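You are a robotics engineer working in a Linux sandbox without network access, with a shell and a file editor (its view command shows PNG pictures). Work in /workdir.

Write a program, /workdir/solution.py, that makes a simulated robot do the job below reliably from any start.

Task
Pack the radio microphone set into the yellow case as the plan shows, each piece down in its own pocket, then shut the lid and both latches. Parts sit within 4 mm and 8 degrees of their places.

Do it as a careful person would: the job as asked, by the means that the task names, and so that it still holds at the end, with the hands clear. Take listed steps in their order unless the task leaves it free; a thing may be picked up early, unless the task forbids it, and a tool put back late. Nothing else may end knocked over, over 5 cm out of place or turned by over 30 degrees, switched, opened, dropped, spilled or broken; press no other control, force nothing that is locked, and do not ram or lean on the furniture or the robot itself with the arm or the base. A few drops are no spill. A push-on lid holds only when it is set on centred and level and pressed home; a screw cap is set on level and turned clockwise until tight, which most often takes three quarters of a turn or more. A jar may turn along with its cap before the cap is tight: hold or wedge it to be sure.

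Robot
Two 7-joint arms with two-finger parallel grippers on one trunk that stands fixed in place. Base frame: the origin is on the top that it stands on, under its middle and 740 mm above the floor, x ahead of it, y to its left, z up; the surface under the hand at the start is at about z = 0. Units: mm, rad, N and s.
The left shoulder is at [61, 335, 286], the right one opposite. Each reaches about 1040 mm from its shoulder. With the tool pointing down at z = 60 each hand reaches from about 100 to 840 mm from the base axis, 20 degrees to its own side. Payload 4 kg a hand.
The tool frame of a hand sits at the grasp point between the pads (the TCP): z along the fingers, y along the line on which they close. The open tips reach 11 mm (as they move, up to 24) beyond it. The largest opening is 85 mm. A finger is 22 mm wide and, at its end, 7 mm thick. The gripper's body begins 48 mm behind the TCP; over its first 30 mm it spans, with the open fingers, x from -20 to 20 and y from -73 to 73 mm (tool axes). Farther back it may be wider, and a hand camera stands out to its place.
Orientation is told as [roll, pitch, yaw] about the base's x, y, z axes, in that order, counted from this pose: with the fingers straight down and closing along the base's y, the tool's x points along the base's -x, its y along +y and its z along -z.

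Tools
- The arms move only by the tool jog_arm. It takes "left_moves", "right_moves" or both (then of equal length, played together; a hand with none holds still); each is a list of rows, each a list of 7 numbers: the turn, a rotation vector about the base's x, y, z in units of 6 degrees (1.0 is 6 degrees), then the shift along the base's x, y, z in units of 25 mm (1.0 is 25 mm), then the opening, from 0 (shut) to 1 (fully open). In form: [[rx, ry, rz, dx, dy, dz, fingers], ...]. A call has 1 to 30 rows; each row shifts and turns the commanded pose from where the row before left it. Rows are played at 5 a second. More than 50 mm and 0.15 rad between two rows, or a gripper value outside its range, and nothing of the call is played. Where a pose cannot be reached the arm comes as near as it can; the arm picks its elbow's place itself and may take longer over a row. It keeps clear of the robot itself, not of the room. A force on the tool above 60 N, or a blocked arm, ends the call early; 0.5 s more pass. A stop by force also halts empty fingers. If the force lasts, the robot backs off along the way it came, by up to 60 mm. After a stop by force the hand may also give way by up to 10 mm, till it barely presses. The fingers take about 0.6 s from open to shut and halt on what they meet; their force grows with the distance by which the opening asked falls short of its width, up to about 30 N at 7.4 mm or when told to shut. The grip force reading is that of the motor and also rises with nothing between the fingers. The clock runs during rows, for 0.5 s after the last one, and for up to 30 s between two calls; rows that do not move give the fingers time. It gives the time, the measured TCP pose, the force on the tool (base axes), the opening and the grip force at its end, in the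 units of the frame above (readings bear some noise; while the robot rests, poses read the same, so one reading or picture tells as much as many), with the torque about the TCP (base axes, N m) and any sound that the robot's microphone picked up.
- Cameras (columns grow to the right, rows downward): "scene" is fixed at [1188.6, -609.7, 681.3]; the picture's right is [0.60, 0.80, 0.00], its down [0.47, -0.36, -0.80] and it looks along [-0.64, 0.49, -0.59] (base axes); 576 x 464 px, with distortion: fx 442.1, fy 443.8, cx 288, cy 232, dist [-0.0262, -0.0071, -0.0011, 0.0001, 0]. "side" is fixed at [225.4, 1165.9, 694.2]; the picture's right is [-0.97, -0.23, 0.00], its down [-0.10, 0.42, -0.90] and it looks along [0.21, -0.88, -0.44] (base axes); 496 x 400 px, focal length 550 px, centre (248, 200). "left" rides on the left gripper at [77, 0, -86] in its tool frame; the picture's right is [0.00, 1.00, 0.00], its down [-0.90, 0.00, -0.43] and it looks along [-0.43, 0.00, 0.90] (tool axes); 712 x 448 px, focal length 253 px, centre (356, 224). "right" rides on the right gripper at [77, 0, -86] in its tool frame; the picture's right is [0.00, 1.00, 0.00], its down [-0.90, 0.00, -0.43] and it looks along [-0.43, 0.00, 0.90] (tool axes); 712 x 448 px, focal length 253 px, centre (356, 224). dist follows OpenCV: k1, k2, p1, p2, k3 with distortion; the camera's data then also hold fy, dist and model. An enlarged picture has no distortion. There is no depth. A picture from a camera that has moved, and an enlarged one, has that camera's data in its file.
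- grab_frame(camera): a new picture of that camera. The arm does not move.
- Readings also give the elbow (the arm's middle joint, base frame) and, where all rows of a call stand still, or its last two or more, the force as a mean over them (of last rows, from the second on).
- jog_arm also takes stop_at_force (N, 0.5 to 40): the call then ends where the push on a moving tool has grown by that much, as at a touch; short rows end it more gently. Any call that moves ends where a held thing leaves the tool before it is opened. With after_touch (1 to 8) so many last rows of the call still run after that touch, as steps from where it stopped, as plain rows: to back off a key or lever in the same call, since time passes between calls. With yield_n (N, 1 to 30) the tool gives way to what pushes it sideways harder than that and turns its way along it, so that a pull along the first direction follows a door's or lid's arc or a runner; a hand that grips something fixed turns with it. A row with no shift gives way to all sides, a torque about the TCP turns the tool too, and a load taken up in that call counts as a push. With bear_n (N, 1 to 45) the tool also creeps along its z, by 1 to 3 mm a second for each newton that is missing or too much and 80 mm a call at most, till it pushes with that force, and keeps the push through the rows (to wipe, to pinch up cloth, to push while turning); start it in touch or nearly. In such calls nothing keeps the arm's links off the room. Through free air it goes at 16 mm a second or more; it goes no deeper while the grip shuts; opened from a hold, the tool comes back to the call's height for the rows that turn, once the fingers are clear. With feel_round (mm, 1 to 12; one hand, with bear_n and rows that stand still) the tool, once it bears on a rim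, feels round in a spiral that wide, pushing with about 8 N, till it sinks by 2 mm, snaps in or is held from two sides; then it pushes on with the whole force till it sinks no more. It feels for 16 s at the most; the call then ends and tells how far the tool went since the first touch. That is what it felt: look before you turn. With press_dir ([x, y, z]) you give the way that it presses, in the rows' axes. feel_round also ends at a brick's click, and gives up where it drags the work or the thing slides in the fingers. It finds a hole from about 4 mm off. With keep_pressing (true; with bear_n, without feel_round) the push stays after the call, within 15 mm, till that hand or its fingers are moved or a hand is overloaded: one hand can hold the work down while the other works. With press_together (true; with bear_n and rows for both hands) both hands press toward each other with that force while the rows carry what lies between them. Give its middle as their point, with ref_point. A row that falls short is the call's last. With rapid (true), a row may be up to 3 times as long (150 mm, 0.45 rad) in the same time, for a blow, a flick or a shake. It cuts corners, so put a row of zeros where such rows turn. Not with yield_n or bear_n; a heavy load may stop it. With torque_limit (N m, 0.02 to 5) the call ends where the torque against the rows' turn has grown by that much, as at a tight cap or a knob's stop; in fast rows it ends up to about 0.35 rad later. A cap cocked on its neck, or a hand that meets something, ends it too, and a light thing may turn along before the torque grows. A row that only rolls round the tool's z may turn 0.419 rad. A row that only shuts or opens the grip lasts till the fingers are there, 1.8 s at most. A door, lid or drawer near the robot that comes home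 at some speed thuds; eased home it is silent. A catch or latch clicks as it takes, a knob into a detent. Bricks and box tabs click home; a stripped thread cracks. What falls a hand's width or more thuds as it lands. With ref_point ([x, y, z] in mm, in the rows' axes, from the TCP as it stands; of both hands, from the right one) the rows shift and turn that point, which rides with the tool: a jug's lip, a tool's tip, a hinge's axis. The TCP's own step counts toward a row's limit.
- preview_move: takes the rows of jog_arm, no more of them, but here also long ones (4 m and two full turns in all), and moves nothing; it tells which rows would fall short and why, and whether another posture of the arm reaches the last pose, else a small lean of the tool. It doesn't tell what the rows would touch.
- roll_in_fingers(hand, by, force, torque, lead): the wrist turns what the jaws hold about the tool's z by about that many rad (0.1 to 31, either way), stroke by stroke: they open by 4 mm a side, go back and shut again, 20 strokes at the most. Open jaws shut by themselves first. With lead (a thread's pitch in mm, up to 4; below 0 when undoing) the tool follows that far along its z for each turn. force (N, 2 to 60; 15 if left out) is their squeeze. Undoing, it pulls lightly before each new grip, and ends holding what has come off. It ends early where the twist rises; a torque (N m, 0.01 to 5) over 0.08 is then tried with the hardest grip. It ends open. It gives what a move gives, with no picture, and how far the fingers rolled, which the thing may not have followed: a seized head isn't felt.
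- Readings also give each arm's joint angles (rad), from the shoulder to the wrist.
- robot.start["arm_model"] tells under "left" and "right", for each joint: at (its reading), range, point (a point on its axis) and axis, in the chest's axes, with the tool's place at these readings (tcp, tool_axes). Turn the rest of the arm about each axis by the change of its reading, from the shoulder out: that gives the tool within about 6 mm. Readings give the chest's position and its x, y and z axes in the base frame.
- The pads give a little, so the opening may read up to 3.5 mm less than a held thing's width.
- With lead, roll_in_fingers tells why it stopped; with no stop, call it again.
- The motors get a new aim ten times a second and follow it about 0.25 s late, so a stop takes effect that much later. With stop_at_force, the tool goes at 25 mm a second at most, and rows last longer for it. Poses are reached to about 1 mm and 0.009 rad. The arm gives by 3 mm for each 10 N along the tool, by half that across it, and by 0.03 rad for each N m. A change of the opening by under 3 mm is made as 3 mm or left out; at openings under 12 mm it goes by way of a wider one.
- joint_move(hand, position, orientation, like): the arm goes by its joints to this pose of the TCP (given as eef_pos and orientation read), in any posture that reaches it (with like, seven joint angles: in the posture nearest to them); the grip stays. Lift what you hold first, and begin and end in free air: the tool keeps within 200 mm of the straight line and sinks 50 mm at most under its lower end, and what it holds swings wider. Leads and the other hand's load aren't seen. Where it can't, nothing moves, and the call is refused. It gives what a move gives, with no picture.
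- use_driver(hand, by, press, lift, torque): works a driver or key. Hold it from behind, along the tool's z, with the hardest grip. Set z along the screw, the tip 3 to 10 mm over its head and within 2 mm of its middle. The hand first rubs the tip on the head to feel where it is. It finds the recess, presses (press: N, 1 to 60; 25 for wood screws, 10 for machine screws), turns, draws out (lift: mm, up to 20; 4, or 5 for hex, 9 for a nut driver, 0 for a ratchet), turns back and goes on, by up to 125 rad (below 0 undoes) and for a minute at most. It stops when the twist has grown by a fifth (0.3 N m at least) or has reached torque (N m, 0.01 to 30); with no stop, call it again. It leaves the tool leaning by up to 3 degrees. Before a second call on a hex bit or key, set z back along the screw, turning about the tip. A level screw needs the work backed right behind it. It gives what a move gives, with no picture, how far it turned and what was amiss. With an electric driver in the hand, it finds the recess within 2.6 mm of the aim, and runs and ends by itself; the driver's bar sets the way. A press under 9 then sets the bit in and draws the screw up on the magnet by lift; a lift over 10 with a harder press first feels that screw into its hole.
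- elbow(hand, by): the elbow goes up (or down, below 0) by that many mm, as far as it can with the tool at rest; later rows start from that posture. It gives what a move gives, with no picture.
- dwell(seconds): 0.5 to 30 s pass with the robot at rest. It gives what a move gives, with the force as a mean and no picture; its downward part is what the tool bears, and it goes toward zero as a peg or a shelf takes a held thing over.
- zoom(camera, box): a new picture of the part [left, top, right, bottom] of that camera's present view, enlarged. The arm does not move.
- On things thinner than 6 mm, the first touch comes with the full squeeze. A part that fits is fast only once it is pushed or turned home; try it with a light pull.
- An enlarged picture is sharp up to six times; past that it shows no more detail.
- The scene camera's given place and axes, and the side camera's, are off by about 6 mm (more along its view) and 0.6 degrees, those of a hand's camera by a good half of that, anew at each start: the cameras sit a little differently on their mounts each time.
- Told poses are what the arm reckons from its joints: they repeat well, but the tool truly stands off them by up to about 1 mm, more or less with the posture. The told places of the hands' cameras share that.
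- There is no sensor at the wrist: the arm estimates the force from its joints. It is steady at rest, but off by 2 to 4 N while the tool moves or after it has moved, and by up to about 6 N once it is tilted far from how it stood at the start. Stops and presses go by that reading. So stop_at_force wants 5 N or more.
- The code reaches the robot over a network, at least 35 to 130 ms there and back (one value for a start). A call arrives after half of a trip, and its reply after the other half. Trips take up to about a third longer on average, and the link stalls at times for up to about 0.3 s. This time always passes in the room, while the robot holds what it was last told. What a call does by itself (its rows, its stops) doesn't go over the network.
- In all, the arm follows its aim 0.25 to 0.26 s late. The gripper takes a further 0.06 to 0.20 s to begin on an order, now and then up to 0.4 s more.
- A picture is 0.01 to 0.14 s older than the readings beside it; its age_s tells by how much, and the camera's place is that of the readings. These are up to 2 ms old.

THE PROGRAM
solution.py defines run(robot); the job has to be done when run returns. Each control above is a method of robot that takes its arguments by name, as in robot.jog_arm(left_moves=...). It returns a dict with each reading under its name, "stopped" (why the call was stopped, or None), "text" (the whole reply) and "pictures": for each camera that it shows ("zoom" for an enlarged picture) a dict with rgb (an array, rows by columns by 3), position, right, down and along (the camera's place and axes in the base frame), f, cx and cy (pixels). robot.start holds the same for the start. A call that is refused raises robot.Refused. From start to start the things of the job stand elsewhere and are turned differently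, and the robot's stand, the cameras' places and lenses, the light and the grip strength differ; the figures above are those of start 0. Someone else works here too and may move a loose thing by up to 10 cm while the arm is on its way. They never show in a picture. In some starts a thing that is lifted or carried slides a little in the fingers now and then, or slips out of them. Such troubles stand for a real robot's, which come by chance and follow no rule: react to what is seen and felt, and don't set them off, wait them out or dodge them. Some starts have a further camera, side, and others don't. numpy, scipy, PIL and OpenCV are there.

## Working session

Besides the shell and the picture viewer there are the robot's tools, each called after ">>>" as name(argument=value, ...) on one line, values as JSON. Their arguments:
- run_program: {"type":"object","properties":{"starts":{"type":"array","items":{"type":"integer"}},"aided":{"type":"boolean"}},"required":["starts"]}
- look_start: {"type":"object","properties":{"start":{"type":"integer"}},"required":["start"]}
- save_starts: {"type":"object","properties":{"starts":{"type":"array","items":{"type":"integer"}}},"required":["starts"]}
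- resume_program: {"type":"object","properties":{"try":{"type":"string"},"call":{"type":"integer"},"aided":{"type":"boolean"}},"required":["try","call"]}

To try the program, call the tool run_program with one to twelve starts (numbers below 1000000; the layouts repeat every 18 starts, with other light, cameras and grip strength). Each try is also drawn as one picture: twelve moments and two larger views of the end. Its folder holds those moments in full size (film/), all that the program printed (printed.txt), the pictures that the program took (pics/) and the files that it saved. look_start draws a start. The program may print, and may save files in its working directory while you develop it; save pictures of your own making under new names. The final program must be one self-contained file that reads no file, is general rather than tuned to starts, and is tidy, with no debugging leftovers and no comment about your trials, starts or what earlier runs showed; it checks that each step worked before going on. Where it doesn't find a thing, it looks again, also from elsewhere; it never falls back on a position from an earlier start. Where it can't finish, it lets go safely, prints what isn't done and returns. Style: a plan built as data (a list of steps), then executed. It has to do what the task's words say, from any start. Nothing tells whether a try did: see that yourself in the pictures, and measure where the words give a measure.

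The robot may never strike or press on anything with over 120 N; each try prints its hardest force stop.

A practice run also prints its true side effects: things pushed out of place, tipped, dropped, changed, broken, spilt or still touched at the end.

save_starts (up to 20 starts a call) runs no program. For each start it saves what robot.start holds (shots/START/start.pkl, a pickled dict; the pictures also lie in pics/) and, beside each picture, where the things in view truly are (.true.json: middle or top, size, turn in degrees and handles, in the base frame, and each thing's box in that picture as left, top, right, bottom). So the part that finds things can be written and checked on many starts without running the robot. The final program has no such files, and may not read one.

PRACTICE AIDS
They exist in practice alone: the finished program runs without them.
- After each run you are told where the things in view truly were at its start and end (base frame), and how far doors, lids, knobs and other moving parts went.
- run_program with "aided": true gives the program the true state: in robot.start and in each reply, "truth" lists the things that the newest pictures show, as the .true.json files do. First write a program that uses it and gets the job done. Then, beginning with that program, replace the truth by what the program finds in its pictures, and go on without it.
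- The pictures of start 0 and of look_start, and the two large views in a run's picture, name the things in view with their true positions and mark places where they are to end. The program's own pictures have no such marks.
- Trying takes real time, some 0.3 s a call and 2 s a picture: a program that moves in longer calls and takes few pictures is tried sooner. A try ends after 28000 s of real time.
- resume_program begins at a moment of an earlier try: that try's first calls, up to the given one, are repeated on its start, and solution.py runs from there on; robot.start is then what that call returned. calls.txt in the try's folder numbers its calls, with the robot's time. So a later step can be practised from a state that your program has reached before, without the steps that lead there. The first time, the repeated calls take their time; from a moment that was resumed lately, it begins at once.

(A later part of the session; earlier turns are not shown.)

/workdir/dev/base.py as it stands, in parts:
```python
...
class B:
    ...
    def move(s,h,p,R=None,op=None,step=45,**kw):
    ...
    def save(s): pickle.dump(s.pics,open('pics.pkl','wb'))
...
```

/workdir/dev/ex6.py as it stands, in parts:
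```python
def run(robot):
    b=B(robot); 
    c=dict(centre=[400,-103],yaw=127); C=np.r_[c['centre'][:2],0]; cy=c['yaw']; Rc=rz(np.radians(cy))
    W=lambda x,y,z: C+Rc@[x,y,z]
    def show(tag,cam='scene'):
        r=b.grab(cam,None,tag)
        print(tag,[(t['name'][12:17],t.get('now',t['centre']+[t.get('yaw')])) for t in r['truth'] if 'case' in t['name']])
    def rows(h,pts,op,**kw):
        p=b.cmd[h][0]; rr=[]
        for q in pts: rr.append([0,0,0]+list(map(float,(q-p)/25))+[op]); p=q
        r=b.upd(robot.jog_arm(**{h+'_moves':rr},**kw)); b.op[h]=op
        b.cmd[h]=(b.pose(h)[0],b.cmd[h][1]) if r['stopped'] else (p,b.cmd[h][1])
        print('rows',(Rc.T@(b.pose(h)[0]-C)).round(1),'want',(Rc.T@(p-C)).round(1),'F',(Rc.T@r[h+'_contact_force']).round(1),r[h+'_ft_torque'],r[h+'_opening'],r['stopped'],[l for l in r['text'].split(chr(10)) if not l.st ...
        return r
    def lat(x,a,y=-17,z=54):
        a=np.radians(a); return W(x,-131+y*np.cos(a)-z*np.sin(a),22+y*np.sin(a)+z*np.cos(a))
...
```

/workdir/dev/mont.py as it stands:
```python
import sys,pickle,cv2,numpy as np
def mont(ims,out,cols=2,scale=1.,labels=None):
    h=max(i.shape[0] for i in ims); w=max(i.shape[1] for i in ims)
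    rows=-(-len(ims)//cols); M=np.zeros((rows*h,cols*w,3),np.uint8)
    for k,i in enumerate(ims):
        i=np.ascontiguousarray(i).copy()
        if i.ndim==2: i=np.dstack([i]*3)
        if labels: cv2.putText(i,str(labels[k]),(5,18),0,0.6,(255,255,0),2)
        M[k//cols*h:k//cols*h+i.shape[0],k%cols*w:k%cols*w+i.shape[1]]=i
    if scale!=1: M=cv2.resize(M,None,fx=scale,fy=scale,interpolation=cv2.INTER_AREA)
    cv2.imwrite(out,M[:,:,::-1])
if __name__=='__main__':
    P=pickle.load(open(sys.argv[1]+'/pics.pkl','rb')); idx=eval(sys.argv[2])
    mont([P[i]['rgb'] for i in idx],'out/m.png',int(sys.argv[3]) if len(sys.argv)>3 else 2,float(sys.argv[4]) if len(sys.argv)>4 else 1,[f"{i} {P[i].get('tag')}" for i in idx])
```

```bash
cd /workdir && cut -c1-170 runs/008_start0/printed.txt | head -42; python3 -c "
import pickle
P=pickle.load(open('runs/008_start0/pics.pkl','rb')); print([(i,p['tag']) for i,p in enumerate(P) if p['cam']=='left'])
import sys; sys.path.insert(0,'dev')
from mont import mont
mont([p['rgb'] for p in P if p['cam']=='left'][:9],'out/m.png',3,.75,[p['tag'] for p in P if p['cam']=='left'])"
```

```text
move left [489.6  89.7 174.5] err [-0.2 -1.2 -0.1] [-0.21 -0.01  0.51] F [2.6, -0.5, 0.7] t 47.8
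lat over [('', [400.0, -103.0, 31.0, 127.0]), ('right', 70.0), ('lid', -0.0), ('left ', 70.0)]
move left [489.6  89.7  36.5] err [-0.2 -0.7  0. ] [-0.16  0.02  0.28] F [2.6, -0.6, 1.6] t 49.4
lat at [('', [400.0, -103.0, 31.0, 127.0]), ('right', 70.0), ('left ', 70.0), ('lid', -0.0)]
rows [  99.3 -186.9   37.1] want [ 100.  -187.6   36.5] F [-4.9 -2.8  1.7] [0.15, 0.6, 0.06] 36.0 None [] []
rows [  99.3 -184.    49.9] want [ 100. -185.   51.] F [-5.  -2.5 -0.4] [0.09, 0.35, -0.09] 36.0 None [] []
lat55 [('', [400.0, -103.0, 31.0, 127.0]), ('right', 55.4), ('left ', 70.0), ('lid', -0.0)]
rows [  99.3 -177.9   62.7] want [ 100.  -178.7   64.4] F [-5.8 -2.2 -2.5] [0.09, 0.32, -0.05] 36.0 None [] []
lat40 [('', [400.0, -103.0, 31.0, 127.0]), ('right', 39.1), ('lid', -0.0), ('left ', 70.0)]
rows [  99.6 -168.4   74.2] want [ 100.  -169.2   75.8] F [-5.7 -3.4 -2. ] [0.03, 0.49, 0.1] 36.0 None [] []
lat25 [('', [400.0, -103.0, 31.0, 127.0]), ('right', 19.0), ('lid', -0.0), ('left ', 70.0)]
held [('', [400.0, -103.0, 31.0, 127.0]), ('right', 19.0), ('lid', -0.0), ('left ', 70.0)]
rows [  99.7 -168.1   74.4] want [ 100.  -169.2   75.8] F [-2.5 -3.1  1.1] [-0.06, 0.59, 0.13] 56.4 None [] []
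rel [('', [400.0, -103.0, 31.0, 127.0]), ('right', 18.7), ('lid', -0.0), ('left ', 70.0)]
move left [475.   78.7 135.8] err [-0.4 -0.6  0.8] [-0.14 -0.1   0.22] F [2.1, -1.7, 1.6] t 59.7
rel [('', [400.0, -103.0, 31.0, 127.0]), ('right', 18.7), ('lid', -0.0), ('left ', 70.0)]
move left [507.5 103.2 140. ] err [-0.4 -0.2  0.3] [0.  0.  0.1] F [3.0, 0.8, 1.0] t 61.2
move left [507.5 103.2  85. ] err [-0.4 -0.2  0.4] [0.  0.  0.1] F [2.7, 0.3, 0.9] t 62.4
rows [  99.6 -189.7   85.2] want [ 100. -190.   85.] F [-2.4 -1.6  1.5] [0.05, 0.32, 0.01] 0.0 None [] []
push-190 [('', [400.0, -103.0, 31.0, 127.0]), ('right', 18.5), ('lid', -0.0), ('left ', 70.0)]
rows [  99.9 -185.6   85.7] want [ 100. -186.   85.] F [-2.7 -3.6  2.9] [0.01, 0.53, -0.06] 0.0 None [] []
push-186 [('', [400.0, -103.0, 31.0, 127.0]), ('right', 13.9), ('lid', -0.0), ('left ', 70.0)]
rows [ 100.1 -181.6   85. ] want [ 100. -182.   85.] F [-2.  -1.8  3.1] [0.07, 0.22, 0.02] 0.0 None [] []
push-182 [('', [400.0, -103.0, 31.0, 127.0]), ('right', 3.6), ('lid', -0.0), ('left ', 70.0)]
rows [  99.7 -177.4   85. ] want [ 100. -178.   85.] F [-3.2 -1.3  1.8] [0.26, 0.39, 0.04] 0.0 None [] []
push-178 [('', [400.0, -103.0, 31.0, 127.0]), ('right', 3.6), ('lid', -0.0), ('left ', 70.0)]
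rows [ 100.1 -175.    85.9] want [ 100. -174.   85.] F [-2.6 -6.7  2.2] [-0.03, 0.43, -0.04] 0.0 None [] []
push-174 [('', [400.0, -103.0, 31.0, 127.0]), ('right', 3.2), ('lid', -0.0), ('left ', 70.0)]
rows [ 100.2 -174.6   86.2] want [ 100. -170.   85.] F [ -3.3 -10.    1.7] [0.04, 0.34, -0.02] 0.0 None [] []
push-170 [('', [400.0, -103.0, 31.0, 127.0]), ('right', 2.9), ('lid', -0.0), ('left ', 70.0)]
rows [ 100.9 -173.    86.5] want [ 100. -166.   85.] F [ -0.3 -13.4   1.8] [-0.17, 0.31, -0.1] 0.0 None [] []
push-166 [('', [399.0, -104.0, 31.0, 127.0]), ('right', 2.7), ('lid', -0.0), ('left ', 70.0)]
rows [ 101.3 -171.    87.2] want [ 100. -162.   85.] F [  0.3 -16.7   4.7] [-0.22, 0.42, -0.05] 0.0 None [] []
push-162 [('', [398.0, -104.0, 31.0, 127.0]), ('right', 2.6), ('lid', -0.0), ('left ', 70.0)]
rows [ 102.2 -165.6   86.7] want [ 100. -158.   85.] F [  1.1 -14.5   2.6] [-0.15, 0.32, 0.05] 0.0 None [] []
push-158 [('', [395.0, -107.0, 31.0, 128.0]), ('right', 2.6), ('lid', -0.0), ('left ', 70.0)]
move left [499.5  97.2  85. ] err [-1.7 -0.1 -0.4] [-0.07  0.09 -0.01] F [2.5, 0.0, 0.6] t 76.1
move left [499.5  97.2 180. ] err [-1.4 -0.   1. ] [-0.02 -0.16  0.1 ] F [2.1, -0.2, 1.5] t 77.5
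pushed [('', [395.0, -107.0, 31.0, 128.0]), ('right', 3.5), ('lid', -0.0), ('left ', 70.0)]
move left [610.  -70.  174.5] err [-0.5 -0.2  1. ] [0.  0.  0.1] F [2.5, -0.4, 0.7] t 79.4
lat over [('', [395.0, -107.0, 31.0, 128.0]), ('left ', 70.0), ('lid', -0.0), ('right', 3.5)]
move left [610.  -70.   36.5] err [-1.   0.4 -0.2] [-0.13 -0.02  0.1 ] F [3.8, -0.4, 1.7] t 81.0
[(0, 'lat over'), (1, 'lat at'), (5, 'held'), (7, 'rel'), (17, 'pushed'), (18, 'lat over'), (19, 'lat at'), (26, 'held'), (28, 'rel')]
```

View /workdir/out/m.png

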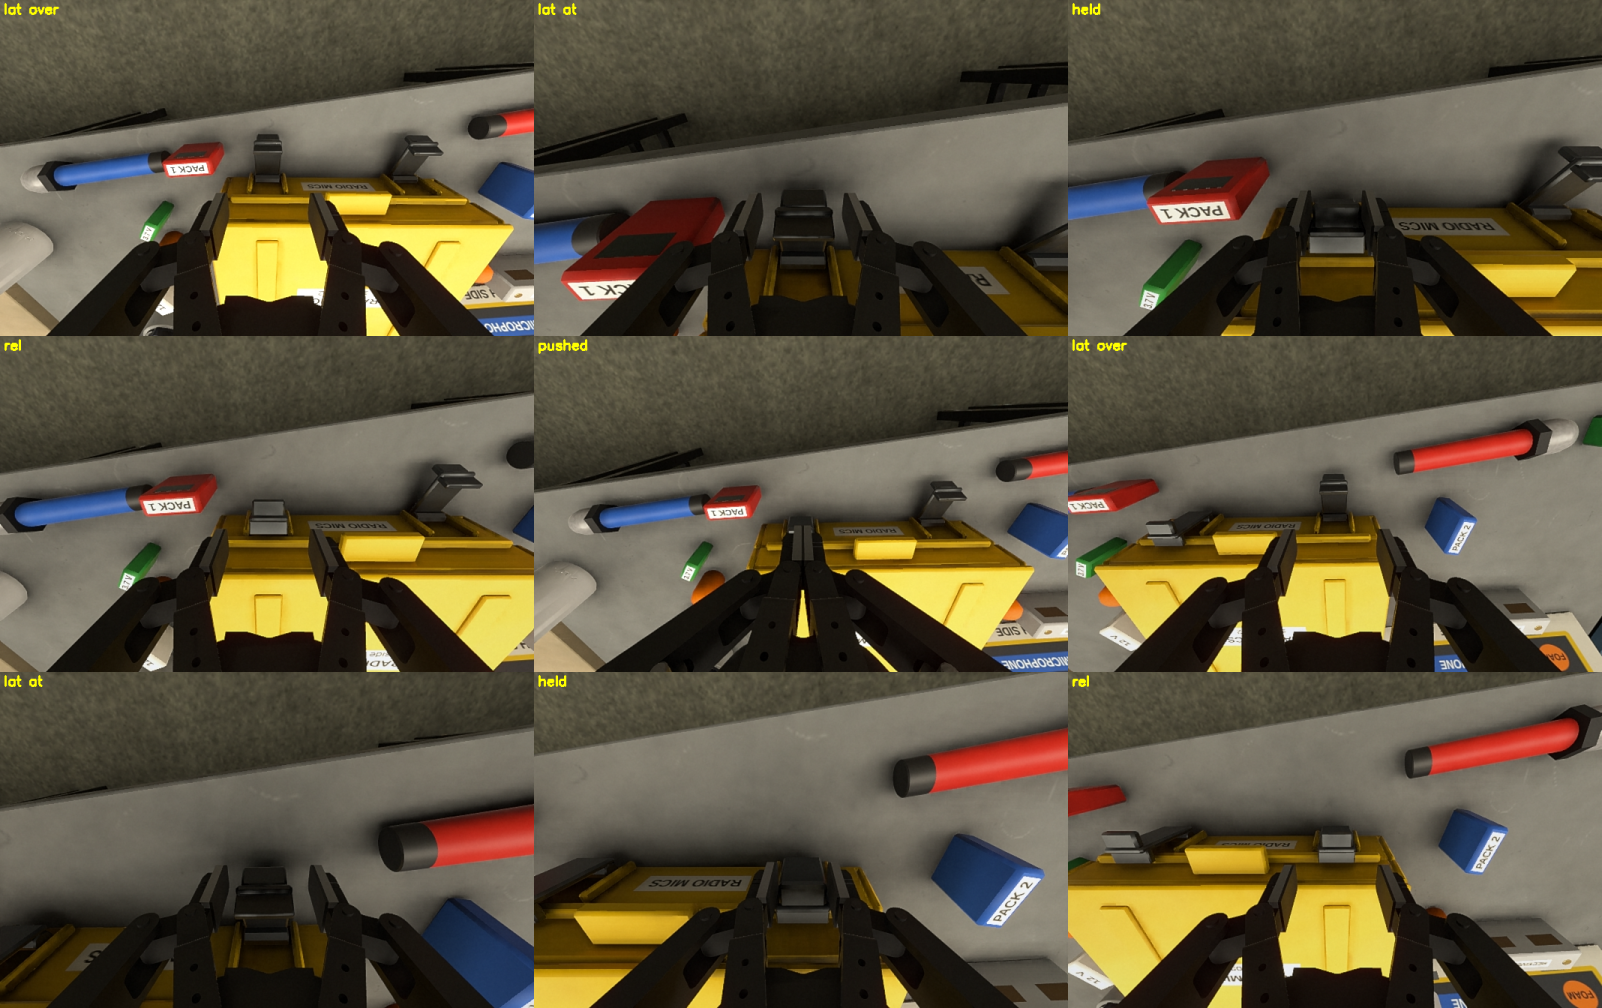

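```bash
cd /workdir && tail -3 runs/008_start0/calls.txt; python3 - <<'E'
s=open('dev/ex6.py').read()
z=s.index("    def lat(x")
s=s[:z].replace("[400,-103]","[392,-110]")+'''
    b.op['left']=0
    b.move('left',W(-100,-200,160)); 
    b.move('right',W(0,50,300),op=0.5); b.move('right',W(0,50,145))
    r=rows('right',np.linspace(W(0,50,145),W(0,50,115),16)[1:],0.5,stop_at_force=8); print(r['text'][:300])
    r=rows('right',[b.cmd['right'][0]]*5,0.5,bear_n=35,keep_pressing=True); print(r['text'][:400]); show('press')
    for x in(-100,100):
        b.move('left',W(x,-190,160)); b.move('left',W(x,-190,88))
        for y in range(-176,-146,3):
            r=rows('left',np.linspace(b.cmd['left'][0],W(x,y,88),3)[1:],0); show('push%d'%y); print(r['right_contact_force'])
            if np.linalg.norm(r['left_contact_force'])>45: break
        b.move('left',W(x,-190,88)); b.move('left',W(x,-190,160)); show('pushed','left')
    b.move('right',W(0,50,300)); show('end','left')
    b.save()
'''
open('dev/ex7.py','w').write(s)
E
cat dev/base.py dev/kin0.py dev/ex7.py > solution.py
```

```text
88 95.7 s grab_frame
89 96.8 s jog_arm
90 96.9 s grab_frame
```

>>> resume_program(try="008_start0", call=90, aided=true)

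```text
start 0: the program ran to its end; ended at 145 s after 58 calls; force stops 0; side effects: none; picture: runs/009_start0/film.png
truly, at the start (base frame, mm): yellow case middle [400.0, -103.0, 31.0], turned 127.0 degrees; radio receiver middle [580.0, -452.0, 32.0], turned 132.0 degrees; mains adapter middle [127.0, 70.0, 28.0], turned 66.0 degrees; lapel tin middle [161.0, -148.0, 26.0], turned 93.0 degrees; red belt pack middle [420.0, 153.0, 33.0], turned 131.0 degrees; blue belt pack middle [654.0, -235.0, 33.0], turned 28.0 degrees; spare cell middle [858.0, -301.0, 29.0], turned 42.0 degrees; spare cell middle [286.0, 151.0, 29.0], turned 6.0 degrees; windshield middle [531.0, -335.0, 30.0], turned -28.0 degrees; windshield middle [234.0, 108.0, 30.0], turned 117.0 degrees; red vocal microphone middle [748.0, -190.0, 19.0], turned -42.0 degrees; blue vocal microphone middle [309.0, 256.0, 19.0], turned 135.0 degrees; yellow case lid middle [254.0, -213.0, 183.0], turned to 100.0 degrees (shut 0.0, open 100.0); yellow case right latch middle [476.0, 78.0, 23.0], turned to 70.0 degrees (shut 0.0, open 70.0); yellow case left latch middle [595.0, -82.0, 23.0], turned to 70.0 degrees (shut 0.0, open 70.0); packing plan middle [452.0, -555.0, 133.0], turned 135.0 degrees
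truly, at the end (base frame, mm): yellow case middle [392.0, -110.0, 31.0], turned 127.0 degrees; radio receiver middle [580.0, -452.0, 32.0], turned 132.0 degrees; mains adapter middle [127.0, 70.0, 28.0], turned 66.0 degrees; lapel tin middle [161.0, -148.0, 26.0], turned 93.0 degrees; red belt pack middle [420.0, 153.0, 33.0], turned 131.0 degrees; blue belt pack middle [654.0, -235.0, 33.0], turned 28.0 degrees; spare cell middle [858.0, -301.0, 29.0], turned 42.0 degrees; spare cell middle [286.0, 151.0, 29.0], turned 6.0 degrees; windshield middle [531.0, -335.0, 30.0], turned -28.0 degrees; windshield middle [234.0, 108.0, 30.0], turned 117.0 degrees; red vocal microphone middle [748.0, -190.0, 19.0], turned -42.0 degrees; blue vocal microphone middle [309.0, 256.0, 19.0], turned 135.0 degrees; yellow case lid middle [396.0, -107.0, 98.0], turned to -0.0 degrees (shut 0.0, open 100.0); yellow case right latch middle [445.0, 56.0, 59.0], turned to 0.0 degrees (shut 0.0, open 70.0); yellow case left latch middle [566.0, -103.0, 59.0], turned to 0.0 degrees (shut 0.0, open 70.0); gaffer tape roll middle [-49.0, -120.0, 24.0], turned 135.0 degrees
truly, parts that move: yellow case lid turns from 0 (shut) to 100 (open) degrees: 100 at the start, -0 to 100 on the way, -0 at the end; yellow case right latch turns from 0 (shut) to 70 (open) degrees: 70 at the start, -0 to 70 on the way, 0 at the end; yellow case left latch turns from 0 (shut) to 70 (open) degrees: 70 at the start, 0 to 70 on the way, 0 at the end
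.0 None [] []
push-173 [('', [392.0, -110.0, 31.0, 127.0]), ('right', 3.4), ('lid', -0.0), ('left ', 0.0)]
[-5.7, -2.3, 36.3]
rows [  99.6 -173.9   88.5] want [ 100. -170.   88.] F [-1.7 -7.5  1. ] [0.04, 0.39, 0.19] 0.0 None [] []
push-170 [('', [392.0, -110.0, 31.0, 127.0]), ('right', 3.1), ('lid', -0.0), ('left ', 0.0)]
[-5.7, -2.3, 36.3]
rows [  99.6 -173.6   88.9] want [ 100. -167.   88.] F [ -1.6 -11.7   1.5] [0.03, 0.35, 0.17] 0.0 None [] []
push-167 [('', [392.0, -110.0, 31.0, 127.0]), ('right', 2.8), ('lid', -0.0), ('left ', 0.0)]
[-5.6, -2.3, 36.2]
rows [  99.6 -173.2   89.1] want [ 100. -164.   88.] F [ -2.5 -14.9   0.9] [0.04, 0.32, 0.18] 0.0 None [] []
push-164 [('', [392.0, -110.0, 31.0, 127.0]), ('right', 2.5), ('lid', -0.0), ('left ', 0.0)]
[-5.7, -2.3, 36.3]
rows [  99.6 -171.4   89.8] want [ 100. -161.   88.] F [ -1.6 -15.9   2.3] [0.19, 0.23, 0.09] 0.0 None [] []
push-161 [('', [392.0, -110.0, 31.0, 127.0]), ('right', 1.0), ('lid', -0.0), ('left ', 0.0)]
[-5.6, -2.3, 36.3]
rows [  99.8 -170.5   90.5] want [ 100. -158.   88.] F [ -3.5 -18.4   2.1] [0.39, 0.32, 0.07] 0.0 None ['heard: click'] ['heard']
push-158 [('', [392.0, -110.0, 31.0, 127.0]), ('right', -0.0), ('lid', -0.0), ('left ', 0.0)]
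[-5.7, -2.3, 36.2]
rows [  99.8 -170.3   90.5] want [ 100. -155.   88.] F [ -3.  -22.4   1. ] [0.39, 0.27, 0.05] 0.0 None [] []
push-155 [('', [392.0, -110.0, 31.0, 127.0]), ('right', -0.0), ('lid', -0.0), ('left ', 0.0)]
[-5.6, -2.2, 36.2]
rows [  99.8 -170.3   90.6] want [ 100. -152.   88.] F [ -3.7 -27.    0.7] [0.42, 0.27, 0.05] 0.0 None [] []
push-152 [('', [392.0, -110.0, 31.0, 127.0]), ('right', -0.0), ('lid', -0.0), ('left ', 0.0)]
[-5.6, -2.3, 36.3]
rows [  99.8 -170.3   90.6] want [ 100. -149.   88.] F [ -4.2 -31.4   0.7] [0.43, 0.22, 0.06] 0.0 None [] []
push-149 [('', [392.0, -110.0, 31.0, 127.0]), ('right', -0.0), ('lid', -0.0), ('left ', 0.0)]
[-5.7, -2.2, 36.2]
move left [483.6  84.2  88. ] err [ 0.1 -0.2  0.1] [ 0.07  0.2  -0.11] F [2.9, -0.7, 1.6] t 141.9
move left [483.6  84.2 160. ] err [ 0.1 -0.1 -0.3] [0.14 0.1  0.  ] F [2.4, 0.2, 0.9] t 143.7
pushed [('', [392.0, -110.0, 31.0, 127.0]), ('lid', -0.0), ('right', 0.0), ('left ', 0.0)]
STOP stopped in row 2 (right hand): the held thing left the tool; the commanded pose is now the measured one
move right [ 352.1 -140.1  300. ] err [   0.   -1. -133.] [ 0.28 -0.37 -0.23] F [0.0, 0.1, 0.5] t 144.8
end [('', [392.0, -110.0, 31.0, 127.0]), ('lid', -0.0), ('right', 0.0), ('left ', 0.0)]
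```

```bash
cd /workdir && cut -c1-220 runs/009_start0/printed.txt | grep -v "^left_\|^right_\|^\[" | head -70
```

```text
move left [611.9 -69.5 160. ] err [0.6 0.4 0.1] [ 0.14  0.1  -0.06] F [1.8, -0.1, 1.0] t 98.5
move right [ 352.1 -140.1  300. ] err [ 0.2 -1.6  0.8] [ 0.25  0.05 -0.34] F [-0.8, 1.1, 1.6] t 101.3
move right [ 352.1 -140.1  145. ] err [-0.1 -1.   0.6] [ 0.18  0.14 -0.23] F [0.5, -0.8, 0.7] t 102.8
rows [ -1.1  49.8 132.4] want [  0.  50. 115.] F [0.6 1.  3.5] [0.03, -0.27, 0.12] 42.7 stopped in row 9 (right hand): the force on the tool changed by as much as was asked; the commanded pose now lies on the row's line,
time_s: 105.2
rows [ -0.4  49.  131.2] want [ -1.1  49.8 132.4] F [ 0.9  5.6 26.9] [-0.03, 0.06, 0.35] 45.1 None [] []
time_s: 107.6
press [('', [392.0, -110.0, 31.0, 127.0]), ('lid', -0.0), ('left ', 3.6), ('right', 3.5)]
move left [603.9 -75.5 160. ] err [0.6 0.8 0. ] [ 0.21  0.01 -0.06] F [3.1, 0.2, 1.9] t 108.6
move left [603.9 -75.5  88. ] err [0.6 0.4 0.1] [ 0.21  0.01 -0.06] F [1.8, -0.4, 1.3] t 110.2
rows [-100.2 -176.7   88.1] want [-100. -176.   88.] F [-2.3 -2.9  1.7] [-0.04, 0.86, 0.08] 0.0 None [] []
push-176 [('', [392.0, -110.0, 31.0, 127.0]), ('left ', 3.6), ('lid', -0.0), ('right', 3.5)]
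rows [ -99.6 -175.4   88.7] want [-100. -173.   88.] F [-2.9 -5.7  1.2] [-0.1, 0.72, 0.09] 0.0 None [] []
push-173 [('', [392.0, -110.0, 31.0, 127.0]), ('left ', 3.4), ('lid', -0.0), ('right', 3.5)]
rows [ -99.6 -175.2   88.8] want [-100. -170.   88.] F [-2.3 -8.7  1.9] [-0.08, 0.74, 0.08] 0.0 None [] []
push-170 [('', [392.0, -110.0, 31.0, 127.0]), ('left ', 3.3), ('lid', -0.0), ('right', 3.5)]
rows [ -99.5 -174.9   88.9] want [-100. -167.   88.] F [ -3.5 -11.4   1.4] [-0.17, 0.68, 0.11] 0.0 None [] []
push-167 [('', [392.0, -110.0, 31.0, 127.0]), ('left ', 3.1), ('lid', -0.0), ('right', 3.5)]
rows [ -99.6 -174.7   88.9] want [-100. -164.   88.] F [ -5.6 -14.6   1.4] [-0.12, 0.65, 0.15] 0.0 None [] []
push-164 [('', [392.0, -110.0, 31.0, 127.0]), ('left ', 2.9), ('lid', -0.0), ('right', 3.5)]
rows [ -99.7 -174.5   89. ] want [-100. -161.   88.] F [ -4.6 -17.3   1.4] [-0.1, 0.62, 0.12] 0.0 None [] []
push-161 [('', [392.0, -110.0, 31.0, 127.0]), ('left ', 2.7), ('lid', -0.0), ('right', 3.5)]
rows [ -99.6 -174.2   89.2] want [-100. -158.   88.] F [ -6.4 -19.5   0.8] [-0.04, 0.56, 0.15] 0.0 None [] []
push-158 [('', [392.0, -110.0, 31.0, 127.0]), ('left ', 2.5), ('lid', -0.0), ('right', 3.5)]
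rows [ -99.6 -174.    89.2] want [-100. -155.   88.] F [ -7.2 -22.3   0.6] [-0.03, 0.47, 0.14] 0.0 None [] []
push-155 [('', [392.0, -110.0, 31.0, 127.0]), ('left ', 2.3), ('lid', -0.0), ('right', 3.5)]
rows [ -99.6 -171.6   90.9] want [-100. -152.   88.] F [ -7.6 -20.8   1.2] [0.29, 0.41, 0.12] 0.0 None ['heard: click'] ['heard']
push-152 [('', [392.0, -110.0, 31.0, 127.0]), ('left ', 0.0), ('lid', -0.0), ('right', 3.5)]
rows [ -99.6 -171.5   90.9] want [-100. -149.   88.] F [ -8.8 -23.7   1.4] [0.28, 0.37, 0.13] 0.0 None [] []
push-149 [('', [392.0, -110.0, 31.0, 127.0]), ('left ', -0.0), ('lid', -0.0), ('right', 3.5)]
move left [603.9 -75.5  88. ] err [-0.2  0.1  0.3] [ 0.14  0.1  -0.06] F [2.7, -1.5, 0.5] t 123.7
move left [603.9 -75.5 160. ] err [0.1 0.4 0.7] [ 0.12 -0.06 -0.06] F [1.2, 1.0, 1.0] t 124.7
pushed [('', [392.0, -110.0, 31.0, 127.0]), ('lid', -0.0), ('left ', 0.0), ('right', 3.5)]
move left [483.6  84.2 160. ] err [ 0.5  0.2 -0.4] [ 0.21  0.01 -0.06] F [1.7, 0.4, 0.6] t 127.4
move left [483.6  84.2  88. ] err [ 0.6 -0.7  0.5] [ 0.21  0.01 -0.06] F [1.7, -0.6, 1.6] t 129.2
rows [ 100.  -176.7   88.2] want [ 100. -176.   88.] F [-0.4 -3.5  1. ] [-0.05, 0.6, 0.11] 0.0 None [] []
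push-176 [('', [392.0, -110.0, 31.0, 127.0]), ('right', 3.5), ('lid', -0.0), ('left ', 0.0)]
rows [  99.8 -174.3   88.7] want [ 100. -173.   88.] F [ 0.7 -5.2  1.8] [-0.13, 0.42, 0.21] 0.0 None [] []
push-173 [('', [392.0, -110.0, 31.0, 127.0]), ('right', 3.4), ('lid', -0.0), ('left ', 0.0)]
rows [  99.6 -173.9   88.5] want [ 100. -170.   88.] F [-1.7 -7.5  1. ] [0.04, 0.39, 0.19] 0.0 None [] []
push-170 [('', [392.0, -110.0, 31.0, 127.0]), ('right', 3.1), ('lid', -0.0), ('left ', 0.0)]
rows [  99.6 -173.6   88.9] want [ 100. -167.   88.] F [ -1.6 -11.7   1.5] [0.03, 0.35, 0.17] 0.0 None [] []
push-167 [('', [392.0, -110.0, 31.0, 127.0]), ('right', 2.8), ('lid', -0.0), ('left ', 0.0)]
rows [  99.6 -173.2   89.1] want [ 100. -164.   88.] F [ -2.5 -14.9   0.9] [0.04, 0.32, 0.18] 0.0 None [] []
push-164 [('', [392.0, -110.0, 31.0, 127.0]), ('right', 2.5), ('lid', -0.0), ('left ', 0.0)]
rows [  99.6 -171.4   89.8] want [ 100. -161.   88.] F [ -1.6 -15.9   2.3] [0.19, 0.23, 0.09] 0.0 None [] []
push-161 [('', [392.0, -110.0, 31.0, 127.0]), ('right', 1.0), ('lid', -0.0), ('left ', 0.0)]
rows [  99.8 -170.5   90.5] want [ 100. -158.   88.] F [ -3.5 -18.4   2.1] [0.39, 0.32, 0.07] 0.0 None ['heard: click'] ['heard']
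push-158 [('', [392.0, -110.0, 31.0, 127.0]), ('right', -0.0), ('lid', -0.0), ('left ', 0.0)]
rows [  99.8 -170.3   90.5] want [ 100. -155.   88.] F [ -3.  -22.4   1. ] [0.39, 0.27, 0.05] 0.0 None [] []
push-155 [('', [392.0, -110.0, 31.0, 127.0]), ('right', -0.0), ('lid', -0.0), ('left ', 0.0)]
rows [  99.8 -170.3   90.6] want [ 100. -152.   88.] F [ -3.7 -27.    0.7] [0.42, 0.27, 0.05] 0.0 None [] []
push-152 [('', [392.0, -110.0, 31.0, 127.0]), ('right', -0.0), ('lid', -0.0), ('left ', 0.0)]
rows [  99.8 -170.3   90.6] want [ 100. -149.   88.] F [ -4.2 -31.4   0.7] [0.43, 0.22, 0.06] 0.0 None [] []
push-149 [('', [392.0, -110.0, 31.0, 127.0]), ('right', -0.0), ('lid', -0.0), ('left ', 0.0)]
move left [483.6  84.2  88. ] err [ 0.1 -0.2  0.1] [ 0.07  0.2  -0.11] F [2.9, -0.7, 1.6] t 141.9
move left [483.6  84.2 160. ] err [ 0.1 -0.1 -0.3] [0.14 0.1  0.  ] F [2.4, 0.2, 0.9] t 143.7
pushed [('', [392.0, -110.0, 31.0, 127.0]), ('lid', -0.0), ('right', 0.0), ('left ', 0.0)]
STOP stopped in row 2 (right hand): the held thing left the tool; the commanded pose is now the measured one
move right [ 352.1 -140.1  300. ] err [   0.   -1. -133.] [ 0.28 -0.37 -0.23] F [0.0, 0.1, 0.5] t 144.8
end [('', [392.0, -110.0, 31.0, 127.0]), ('lid', -0.0), ('right', 0.0), ('left ', 0.0)]
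```

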